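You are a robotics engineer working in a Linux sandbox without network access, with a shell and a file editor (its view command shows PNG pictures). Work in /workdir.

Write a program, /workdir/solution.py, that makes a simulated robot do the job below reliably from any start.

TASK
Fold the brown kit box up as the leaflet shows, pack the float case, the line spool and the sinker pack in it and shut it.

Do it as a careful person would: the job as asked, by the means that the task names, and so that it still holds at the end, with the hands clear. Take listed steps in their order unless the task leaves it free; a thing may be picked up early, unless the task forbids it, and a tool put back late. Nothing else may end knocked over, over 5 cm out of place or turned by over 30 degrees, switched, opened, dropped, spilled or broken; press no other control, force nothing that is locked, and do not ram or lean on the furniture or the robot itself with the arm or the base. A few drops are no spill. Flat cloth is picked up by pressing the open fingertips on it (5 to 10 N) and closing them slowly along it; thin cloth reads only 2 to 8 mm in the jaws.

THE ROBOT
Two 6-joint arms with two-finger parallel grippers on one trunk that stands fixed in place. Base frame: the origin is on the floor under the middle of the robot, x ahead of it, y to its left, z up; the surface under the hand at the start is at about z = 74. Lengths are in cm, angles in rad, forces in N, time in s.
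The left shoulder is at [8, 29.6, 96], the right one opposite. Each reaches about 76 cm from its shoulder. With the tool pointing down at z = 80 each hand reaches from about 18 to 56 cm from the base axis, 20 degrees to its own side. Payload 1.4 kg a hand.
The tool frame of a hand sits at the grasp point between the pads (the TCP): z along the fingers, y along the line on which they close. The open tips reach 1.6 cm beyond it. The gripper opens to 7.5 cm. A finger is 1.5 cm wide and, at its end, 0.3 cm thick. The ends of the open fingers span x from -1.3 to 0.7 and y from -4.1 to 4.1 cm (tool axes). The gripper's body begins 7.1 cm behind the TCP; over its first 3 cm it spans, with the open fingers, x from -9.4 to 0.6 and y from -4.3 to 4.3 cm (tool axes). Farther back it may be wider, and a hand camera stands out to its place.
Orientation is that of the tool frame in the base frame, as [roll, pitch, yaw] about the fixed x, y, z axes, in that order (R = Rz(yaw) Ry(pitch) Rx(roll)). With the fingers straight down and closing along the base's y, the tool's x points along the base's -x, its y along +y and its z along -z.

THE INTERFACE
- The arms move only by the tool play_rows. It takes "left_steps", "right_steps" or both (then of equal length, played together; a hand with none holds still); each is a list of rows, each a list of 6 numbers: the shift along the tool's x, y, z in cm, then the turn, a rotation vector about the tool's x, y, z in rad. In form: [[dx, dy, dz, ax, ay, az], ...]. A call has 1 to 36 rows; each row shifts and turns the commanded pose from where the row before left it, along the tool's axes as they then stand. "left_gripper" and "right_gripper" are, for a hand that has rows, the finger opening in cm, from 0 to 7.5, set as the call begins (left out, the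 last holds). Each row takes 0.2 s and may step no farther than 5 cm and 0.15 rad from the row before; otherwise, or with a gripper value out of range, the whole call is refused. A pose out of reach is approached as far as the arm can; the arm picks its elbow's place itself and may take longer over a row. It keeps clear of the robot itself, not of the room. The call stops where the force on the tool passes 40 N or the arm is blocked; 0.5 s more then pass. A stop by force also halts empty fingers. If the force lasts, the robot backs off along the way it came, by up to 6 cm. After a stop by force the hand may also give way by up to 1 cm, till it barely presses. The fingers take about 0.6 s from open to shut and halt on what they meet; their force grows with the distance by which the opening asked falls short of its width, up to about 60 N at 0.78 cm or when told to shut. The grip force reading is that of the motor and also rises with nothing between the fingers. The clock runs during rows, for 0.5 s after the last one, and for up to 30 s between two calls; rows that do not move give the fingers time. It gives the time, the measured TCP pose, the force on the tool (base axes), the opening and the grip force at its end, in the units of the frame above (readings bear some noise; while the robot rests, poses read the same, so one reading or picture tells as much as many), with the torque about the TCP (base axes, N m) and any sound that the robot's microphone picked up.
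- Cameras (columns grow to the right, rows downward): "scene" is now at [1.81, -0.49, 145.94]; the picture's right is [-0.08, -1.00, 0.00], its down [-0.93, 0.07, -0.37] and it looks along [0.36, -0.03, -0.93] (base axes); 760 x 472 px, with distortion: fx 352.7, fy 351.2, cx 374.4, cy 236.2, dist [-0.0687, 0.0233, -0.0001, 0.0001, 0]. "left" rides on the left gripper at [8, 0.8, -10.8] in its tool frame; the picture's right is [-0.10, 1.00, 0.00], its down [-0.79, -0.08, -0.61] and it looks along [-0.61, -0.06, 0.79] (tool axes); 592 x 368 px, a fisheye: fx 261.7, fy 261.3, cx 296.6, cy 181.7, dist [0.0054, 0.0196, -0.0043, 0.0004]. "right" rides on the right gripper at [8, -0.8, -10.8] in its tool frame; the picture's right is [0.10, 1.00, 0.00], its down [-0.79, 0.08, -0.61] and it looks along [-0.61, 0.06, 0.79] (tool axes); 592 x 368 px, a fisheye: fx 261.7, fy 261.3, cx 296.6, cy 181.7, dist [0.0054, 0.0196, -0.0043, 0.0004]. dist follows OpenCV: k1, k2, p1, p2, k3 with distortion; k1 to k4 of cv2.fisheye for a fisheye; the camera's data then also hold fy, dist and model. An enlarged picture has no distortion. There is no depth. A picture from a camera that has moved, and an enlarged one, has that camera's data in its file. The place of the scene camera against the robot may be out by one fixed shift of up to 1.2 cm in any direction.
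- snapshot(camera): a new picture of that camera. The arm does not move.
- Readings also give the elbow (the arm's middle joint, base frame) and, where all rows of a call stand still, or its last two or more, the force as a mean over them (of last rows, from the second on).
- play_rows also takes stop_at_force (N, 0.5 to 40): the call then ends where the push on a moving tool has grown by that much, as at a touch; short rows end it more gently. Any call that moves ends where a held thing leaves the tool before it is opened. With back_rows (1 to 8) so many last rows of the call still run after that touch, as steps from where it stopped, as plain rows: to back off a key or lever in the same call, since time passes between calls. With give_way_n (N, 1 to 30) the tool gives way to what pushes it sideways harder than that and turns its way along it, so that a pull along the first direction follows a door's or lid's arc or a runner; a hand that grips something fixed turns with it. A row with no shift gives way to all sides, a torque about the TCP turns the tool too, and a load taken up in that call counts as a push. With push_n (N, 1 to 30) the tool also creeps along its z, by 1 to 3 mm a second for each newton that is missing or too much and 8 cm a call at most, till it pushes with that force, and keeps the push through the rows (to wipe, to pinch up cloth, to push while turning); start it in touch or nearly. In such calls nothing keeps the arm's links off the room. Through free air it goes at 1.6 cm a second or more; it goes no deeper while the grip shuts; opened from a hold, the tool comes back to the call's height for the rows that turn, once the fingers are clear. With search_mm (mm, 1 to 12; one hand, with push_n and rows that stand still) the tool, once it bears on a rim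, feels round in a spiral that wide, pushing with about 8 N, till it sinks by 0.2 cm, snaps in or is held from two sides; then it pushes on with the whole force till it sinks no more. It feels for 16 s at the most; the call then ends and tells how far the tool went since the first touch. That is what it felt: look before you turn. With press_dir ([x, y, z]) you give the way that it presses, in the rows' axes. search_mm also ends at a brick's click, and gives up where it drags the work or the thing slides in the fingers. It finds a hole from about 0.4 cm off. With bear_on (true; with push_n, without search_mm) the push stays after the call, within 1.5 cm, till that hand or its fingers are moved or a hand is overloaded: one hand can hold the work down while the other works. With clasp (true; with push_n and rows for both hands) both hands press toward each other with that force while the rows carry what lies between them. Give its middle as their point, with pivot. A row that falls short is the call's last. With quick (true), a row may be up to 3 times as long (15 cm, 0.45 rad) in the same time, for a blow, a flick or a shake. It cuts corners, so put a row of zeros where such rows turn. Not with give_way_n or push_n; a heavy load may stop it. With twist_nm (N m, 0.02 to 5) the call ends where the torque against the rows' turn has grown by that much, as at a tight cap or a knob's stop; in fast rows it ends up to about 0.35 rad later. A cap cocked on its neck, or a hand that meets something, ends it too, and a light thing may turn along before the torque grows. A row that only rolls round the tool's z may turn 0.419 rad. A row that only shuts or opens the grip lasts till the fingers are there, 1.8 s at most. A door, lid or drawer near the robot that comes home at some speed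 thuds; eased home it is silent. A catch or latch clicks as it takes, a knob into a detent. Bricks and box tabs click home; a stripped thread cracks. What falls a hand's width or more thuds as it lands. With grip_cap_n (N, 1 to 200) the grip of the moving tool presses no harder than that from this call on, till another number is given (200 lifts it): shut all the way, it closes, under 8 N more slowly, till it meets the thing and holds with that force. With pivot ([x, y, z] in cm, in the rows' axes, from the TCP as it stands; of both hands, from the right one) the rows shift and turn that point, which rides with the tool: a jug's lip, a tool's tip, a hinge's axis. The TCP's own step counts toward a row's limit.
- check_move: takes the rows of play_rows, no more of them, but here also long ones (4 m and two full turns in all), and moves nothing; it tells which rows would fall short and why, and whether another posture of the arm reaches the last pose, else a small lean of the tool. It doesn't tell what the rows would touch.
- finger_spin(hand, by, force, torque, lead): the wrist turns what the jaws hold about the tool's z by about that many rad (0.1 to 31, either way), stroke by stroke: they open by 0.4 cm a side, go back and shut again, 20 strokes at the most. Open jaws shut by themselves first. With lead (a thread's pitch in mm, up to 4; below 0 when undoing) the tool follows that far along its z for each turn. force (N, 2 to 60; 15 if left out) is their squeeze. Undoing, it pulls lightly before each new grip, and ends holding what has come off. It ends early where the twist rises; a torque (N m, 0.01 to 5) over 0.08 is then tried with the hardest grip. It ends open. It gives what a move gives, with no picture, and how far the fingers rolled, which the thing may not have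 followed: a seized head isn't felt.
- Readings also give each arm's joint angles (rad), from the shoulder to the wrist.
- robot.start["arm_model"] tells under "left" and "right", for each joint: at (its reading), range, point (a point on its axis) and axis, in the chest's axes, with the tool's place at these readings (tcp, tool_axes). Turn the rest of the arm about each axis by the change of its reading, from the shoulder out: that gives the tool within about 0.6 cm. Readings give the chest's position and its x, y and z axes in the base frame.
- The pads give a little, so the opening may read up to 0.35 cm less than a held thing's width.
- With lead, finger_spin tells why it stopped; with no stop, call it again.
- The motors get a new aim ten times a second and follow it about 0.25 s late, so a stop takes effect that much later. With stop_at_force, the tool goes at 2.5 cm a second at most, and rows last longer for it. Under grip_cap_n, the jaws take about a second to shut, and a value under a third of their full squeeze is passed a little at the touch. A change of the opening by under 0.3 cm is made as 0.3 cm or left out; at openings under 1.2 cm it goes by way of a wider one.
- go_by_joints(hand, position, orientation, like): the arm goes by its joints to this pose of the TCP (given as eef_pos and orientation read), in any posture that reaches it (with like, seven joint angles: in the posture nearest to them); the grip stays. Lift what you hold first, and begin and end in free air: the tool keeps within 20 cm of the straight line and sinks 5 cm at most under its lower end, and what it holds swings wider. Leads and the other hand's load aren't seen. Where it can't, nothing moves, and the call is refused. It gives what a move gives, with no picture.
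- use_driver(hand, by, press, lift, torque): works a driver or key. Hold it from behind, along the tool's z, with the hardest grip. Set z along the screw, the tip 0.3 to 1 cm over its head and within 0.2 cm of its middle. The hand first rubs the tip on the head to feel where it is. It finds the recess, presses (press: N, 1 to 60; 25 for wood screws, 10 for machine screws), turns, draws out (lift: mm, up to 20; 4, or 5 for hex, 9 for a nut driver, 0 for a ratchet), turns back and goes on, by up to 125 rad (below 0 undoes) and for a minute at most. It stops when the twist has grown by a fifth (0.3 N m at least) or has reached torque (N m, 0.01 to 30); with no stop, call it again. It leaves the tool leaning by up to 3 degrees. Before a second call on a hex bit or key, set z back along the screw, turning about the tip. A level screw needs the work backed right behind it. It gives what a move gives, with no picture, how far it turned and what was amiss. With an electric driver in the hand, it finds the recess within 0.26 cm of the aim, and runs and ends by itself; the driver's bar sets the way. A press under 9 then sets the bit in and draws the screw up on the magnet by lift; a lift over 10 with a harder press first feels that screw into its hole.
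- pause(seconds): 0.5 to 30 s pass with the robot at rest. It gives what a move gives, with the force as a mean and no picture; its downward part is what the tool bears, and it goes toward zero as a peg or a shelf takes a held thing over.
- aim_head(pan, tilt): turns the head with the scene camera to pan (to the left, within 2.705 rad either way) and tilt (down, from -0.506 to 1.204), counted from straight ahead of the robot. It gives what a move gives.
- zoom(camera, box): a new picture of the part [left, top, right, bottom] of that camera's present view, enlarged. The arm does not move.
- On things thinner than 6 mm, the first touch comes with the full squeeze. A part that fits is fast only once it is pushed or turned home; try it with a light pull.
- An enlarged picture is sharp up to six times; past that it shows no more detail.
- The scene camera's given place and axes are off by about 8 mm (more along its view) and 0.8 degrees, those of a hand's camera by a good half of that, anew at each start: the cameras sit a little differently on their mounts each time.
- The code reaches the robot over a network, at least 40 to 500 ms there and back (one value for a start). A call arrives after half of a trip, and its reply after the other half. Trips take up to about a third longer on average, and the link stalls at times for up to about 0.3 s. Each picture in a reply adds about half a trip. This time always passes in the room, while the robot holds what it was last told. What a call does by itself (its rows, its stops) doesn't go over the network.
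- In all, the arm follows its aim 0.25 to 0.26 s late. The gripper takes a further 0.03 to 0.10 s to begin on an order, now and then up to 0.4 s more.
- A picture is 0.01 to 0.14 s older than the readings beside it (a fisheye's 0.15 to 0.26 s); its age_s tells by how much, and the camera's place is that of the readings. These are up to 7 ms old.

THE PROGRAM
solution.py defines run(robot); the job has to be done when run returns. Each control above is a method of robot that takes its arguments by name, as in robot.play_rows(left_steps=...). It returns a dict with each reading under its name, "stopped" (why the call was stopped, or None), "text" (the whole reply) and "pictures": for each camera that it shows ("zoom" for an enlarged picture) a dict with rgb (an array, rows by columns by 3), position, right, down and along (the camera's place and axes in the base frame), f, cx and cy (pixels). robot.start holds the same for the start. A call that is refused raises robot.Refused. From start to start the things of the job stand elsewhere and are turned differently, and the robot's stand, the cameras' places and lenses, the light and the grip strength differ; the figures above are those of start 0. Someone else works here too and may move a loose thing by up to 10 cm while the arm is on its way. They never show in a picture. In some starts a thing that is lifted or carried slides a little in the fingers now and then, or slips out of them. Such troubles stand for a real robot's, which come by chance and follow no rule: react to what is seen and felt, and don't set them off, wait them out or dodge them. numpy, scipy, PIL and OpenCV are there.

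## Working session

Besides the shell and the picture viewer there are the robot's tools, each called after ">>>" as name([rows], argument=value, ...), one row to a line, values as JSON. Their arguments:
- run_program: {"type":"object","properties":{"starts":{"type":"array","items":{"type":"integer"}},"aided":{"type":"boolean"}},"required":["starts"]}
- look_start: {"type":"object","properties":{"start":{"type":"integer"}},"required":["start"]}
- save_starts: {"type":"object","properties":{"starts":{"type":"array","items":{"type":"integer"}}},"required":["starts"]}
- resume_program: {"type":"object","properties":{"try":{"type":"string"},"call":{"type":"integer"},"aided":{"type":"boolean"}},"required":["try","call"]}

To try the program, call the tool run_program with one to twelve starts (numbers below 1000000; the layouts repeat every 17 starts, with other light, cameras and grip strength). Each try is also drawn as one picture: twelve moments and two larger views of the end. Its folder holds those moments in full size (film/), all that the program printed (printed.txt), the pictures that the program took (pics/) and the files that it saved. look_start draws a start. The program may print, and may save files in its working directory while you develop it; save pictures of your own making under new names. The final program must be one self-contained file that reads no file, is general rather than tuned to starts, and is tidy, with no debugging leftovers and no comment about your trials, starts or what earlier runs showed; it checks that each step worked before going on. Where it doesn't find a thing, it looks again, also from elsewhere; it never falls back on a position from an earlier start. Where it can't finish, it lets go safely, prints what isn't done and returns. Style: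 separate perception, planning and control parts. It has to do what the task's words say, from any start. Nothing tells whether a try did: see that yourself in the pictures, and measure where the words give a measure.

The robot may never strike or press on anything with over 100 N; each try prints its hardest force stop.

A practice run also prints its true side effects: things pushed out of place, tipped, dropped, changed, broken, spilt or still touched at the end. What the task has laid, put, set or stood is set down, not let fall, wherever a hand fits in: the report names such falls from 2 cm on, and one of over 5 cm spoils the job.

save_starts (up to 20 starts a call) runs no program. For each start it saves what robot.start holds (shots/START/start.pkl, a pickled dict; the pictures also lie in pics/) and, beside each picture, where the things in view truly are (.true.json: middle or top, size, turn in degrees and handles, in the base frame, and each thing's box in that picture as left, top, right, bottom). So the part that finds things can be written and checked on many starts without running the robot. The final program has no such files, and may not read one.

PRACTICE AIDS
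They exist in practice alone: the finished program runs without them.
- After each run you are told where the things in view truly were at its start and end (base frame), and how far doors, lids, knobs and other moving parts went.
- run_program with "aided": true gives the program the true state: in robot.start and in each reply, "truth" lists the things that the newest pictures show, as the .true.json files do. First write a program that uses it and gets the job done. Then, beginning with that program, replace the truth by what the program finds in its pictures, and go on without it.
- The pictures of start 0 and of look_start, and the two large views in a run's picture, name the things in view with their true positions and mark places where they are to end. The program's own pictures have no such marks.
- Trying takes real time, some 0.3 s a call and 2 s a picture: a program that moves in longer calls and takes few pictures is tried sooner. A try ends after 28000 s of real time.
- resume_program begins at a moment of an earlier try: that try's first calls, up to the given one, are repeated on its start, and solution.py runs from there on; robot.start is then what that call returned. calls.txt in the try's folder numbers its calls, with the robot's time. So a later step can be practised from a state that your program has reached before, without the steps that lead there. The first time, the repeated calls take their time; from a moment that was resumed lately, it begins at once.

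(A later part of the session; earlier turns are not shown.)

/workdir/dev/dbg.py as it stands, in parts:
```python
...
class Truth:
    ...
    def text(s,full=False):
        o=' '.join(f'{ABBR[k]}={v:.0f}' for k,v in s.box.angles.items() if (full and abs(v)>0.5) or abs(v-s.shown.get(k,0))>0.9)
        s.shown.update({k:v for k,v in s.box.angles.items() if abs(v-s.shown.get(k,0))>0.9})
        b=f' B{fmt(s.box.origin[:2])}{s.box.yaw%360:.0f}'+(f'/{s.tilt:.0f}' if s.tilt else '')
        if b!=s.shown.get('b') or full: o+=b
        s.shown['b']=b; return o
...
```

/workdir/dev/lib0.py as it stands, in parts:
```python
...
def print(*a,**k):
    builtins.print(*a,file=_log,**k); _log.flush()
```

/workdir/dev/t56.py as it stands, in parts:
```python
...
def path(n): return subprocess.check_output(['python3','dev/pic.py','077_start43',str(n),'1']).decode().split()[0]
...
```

View /workdir/tmp/m.png

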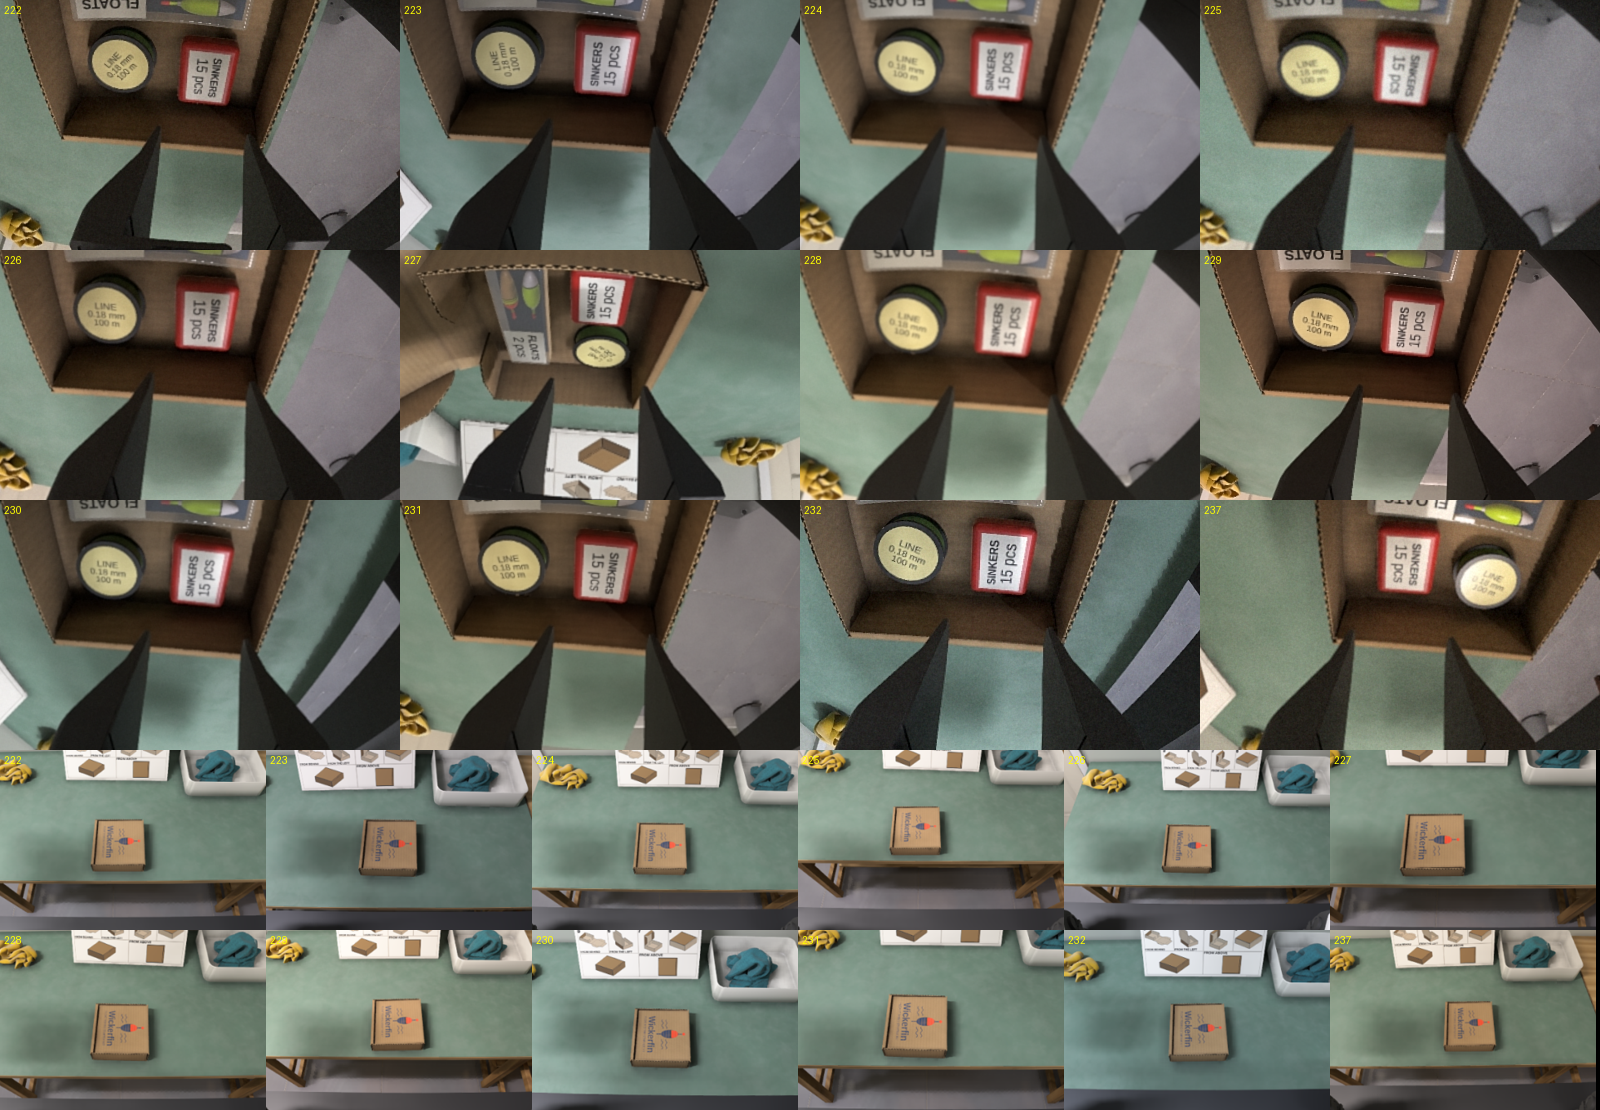

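```bash
cd /workdir && tail -92 runs/095_start227/calls.txt | head -56 | awk '{printf "%s:%s:%s ",$1,$2,substr($4,1,4)}'; echo; python3 - <<'E'
import glob,os
from PIL import Image,ImageDraw
fs=sorted(glob.glob('runs/095_start227/pics/*.png')); print([os.path.basename(f)[:-4] for f in fs[-36:-14]])
sel=[f for f in fs[-31:-15] if 'right' in f or 'scene' in f][-9:]
M=Image.new('RGB',(3*444,3*276))
for i,f in enumerate(sel):
    im=Image.open(f).convert('RGB').resize((444,276)); ImageDraw.Draw(im).text((4,4),os.path.basename(f),fill='yellow'); M.paste(im,((i%3)*444,(i//3)*276))
M.save('tmp/m.png')
E
```

```text
329:611.8:play 330:612.0:snap 331:614.2:play 332:616.2:play 333:617.7:play 334:621.1:play 335:621.2:zoom 336:621.5:snap 337:621.7:snap 338:624.4:play 339:625.6:play 340:627.3:play 341:627.5:snap 342:631.3:play 343:631.4:snap 344:631.7:snap 345:638.0:play 346:638.2:snap 347:640.4:play 348:644.7:play 349:645.5:play 350:647.0:play 351:653.5:play 352:653.7:zoom 353:653.9:snap 354:654.2:snap 355:654.5:snap 356:655.0:snap 357:661.9:play 358:662.1:snap 359:665.0:play 360:665.1:snap 361:667.4:play 362:669.8:play 363:671.3:play 364:680.1:play 365:682.6:play 366:682.7:zoom 367:683.0:snap 368:683.2:snap 369:685.2:play 370:685.3:zoom 371:685.6:snap 372:685.8:snap 373:688.5:play 374:689.7:play 375:691.4:play 376:691.6:snap 377:699.6:play 378:699.7:zoom 379:700.0:snap 380:700.2:snap 381:703.6:play 382:703.7:zoom 383:704.0:snap 384:704.2:snap 
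['377_zoom', '378_left', '379_right', '383_left', '385_scene', '386_scene', '388_right', '394_zoom', '395_left', '396_right', '397_scene', '398_scene', '400_right', '402_right', '408_zoom', '409_left', '410_right', '412_zoom', '413_left', '414_right', '419_right', '421_zoom']
```

View /workdir/tmp/m.png

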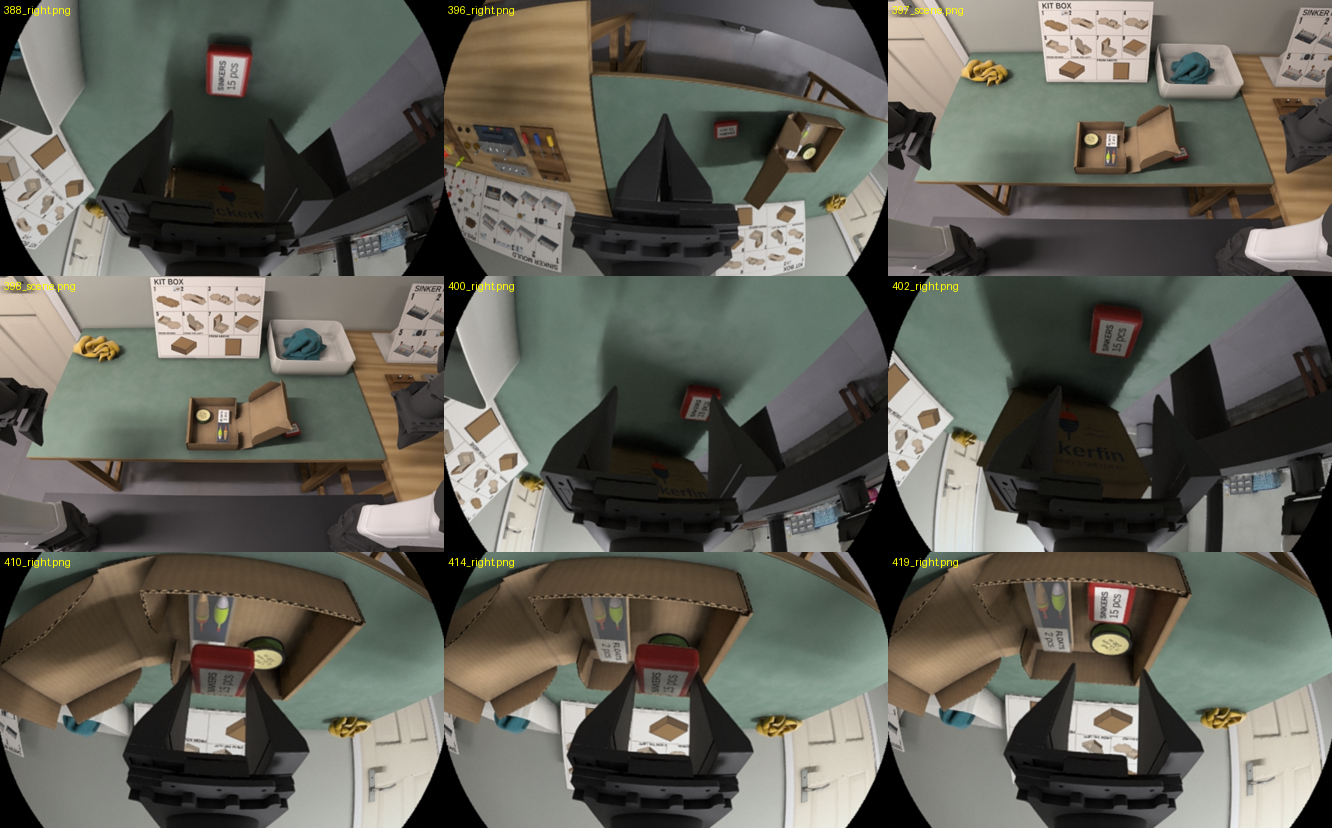

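```bash
cd /workdir && cmp solution.py runs/095_start237/solution.py && echo identical; grep -n -i "open(\|pickle\|truth\|start [0-9]\|trial\|debug\|imwrite\|print(" solution.py; grep -n "^import\|^from" solution.py; wc -l solution.py
```

```text
identical
2618:            print(f"trouble: {trouble}")
2631:        print("not done:", "; ".join(what for what, _ in steps))
7:import contextlib
8:import copy
9:import functools
10:import heapq
11:import itertools
12:import re
14:import cv2
15:import numpy as np
16:from scipy.ndimage import binary_fill_holes
17:from scipy.optimize import least_squares
18:from scipy.sparse.csgraph import dijkstra
19:from scipy.spatial.transform import Rotation
2633 solution.py
```

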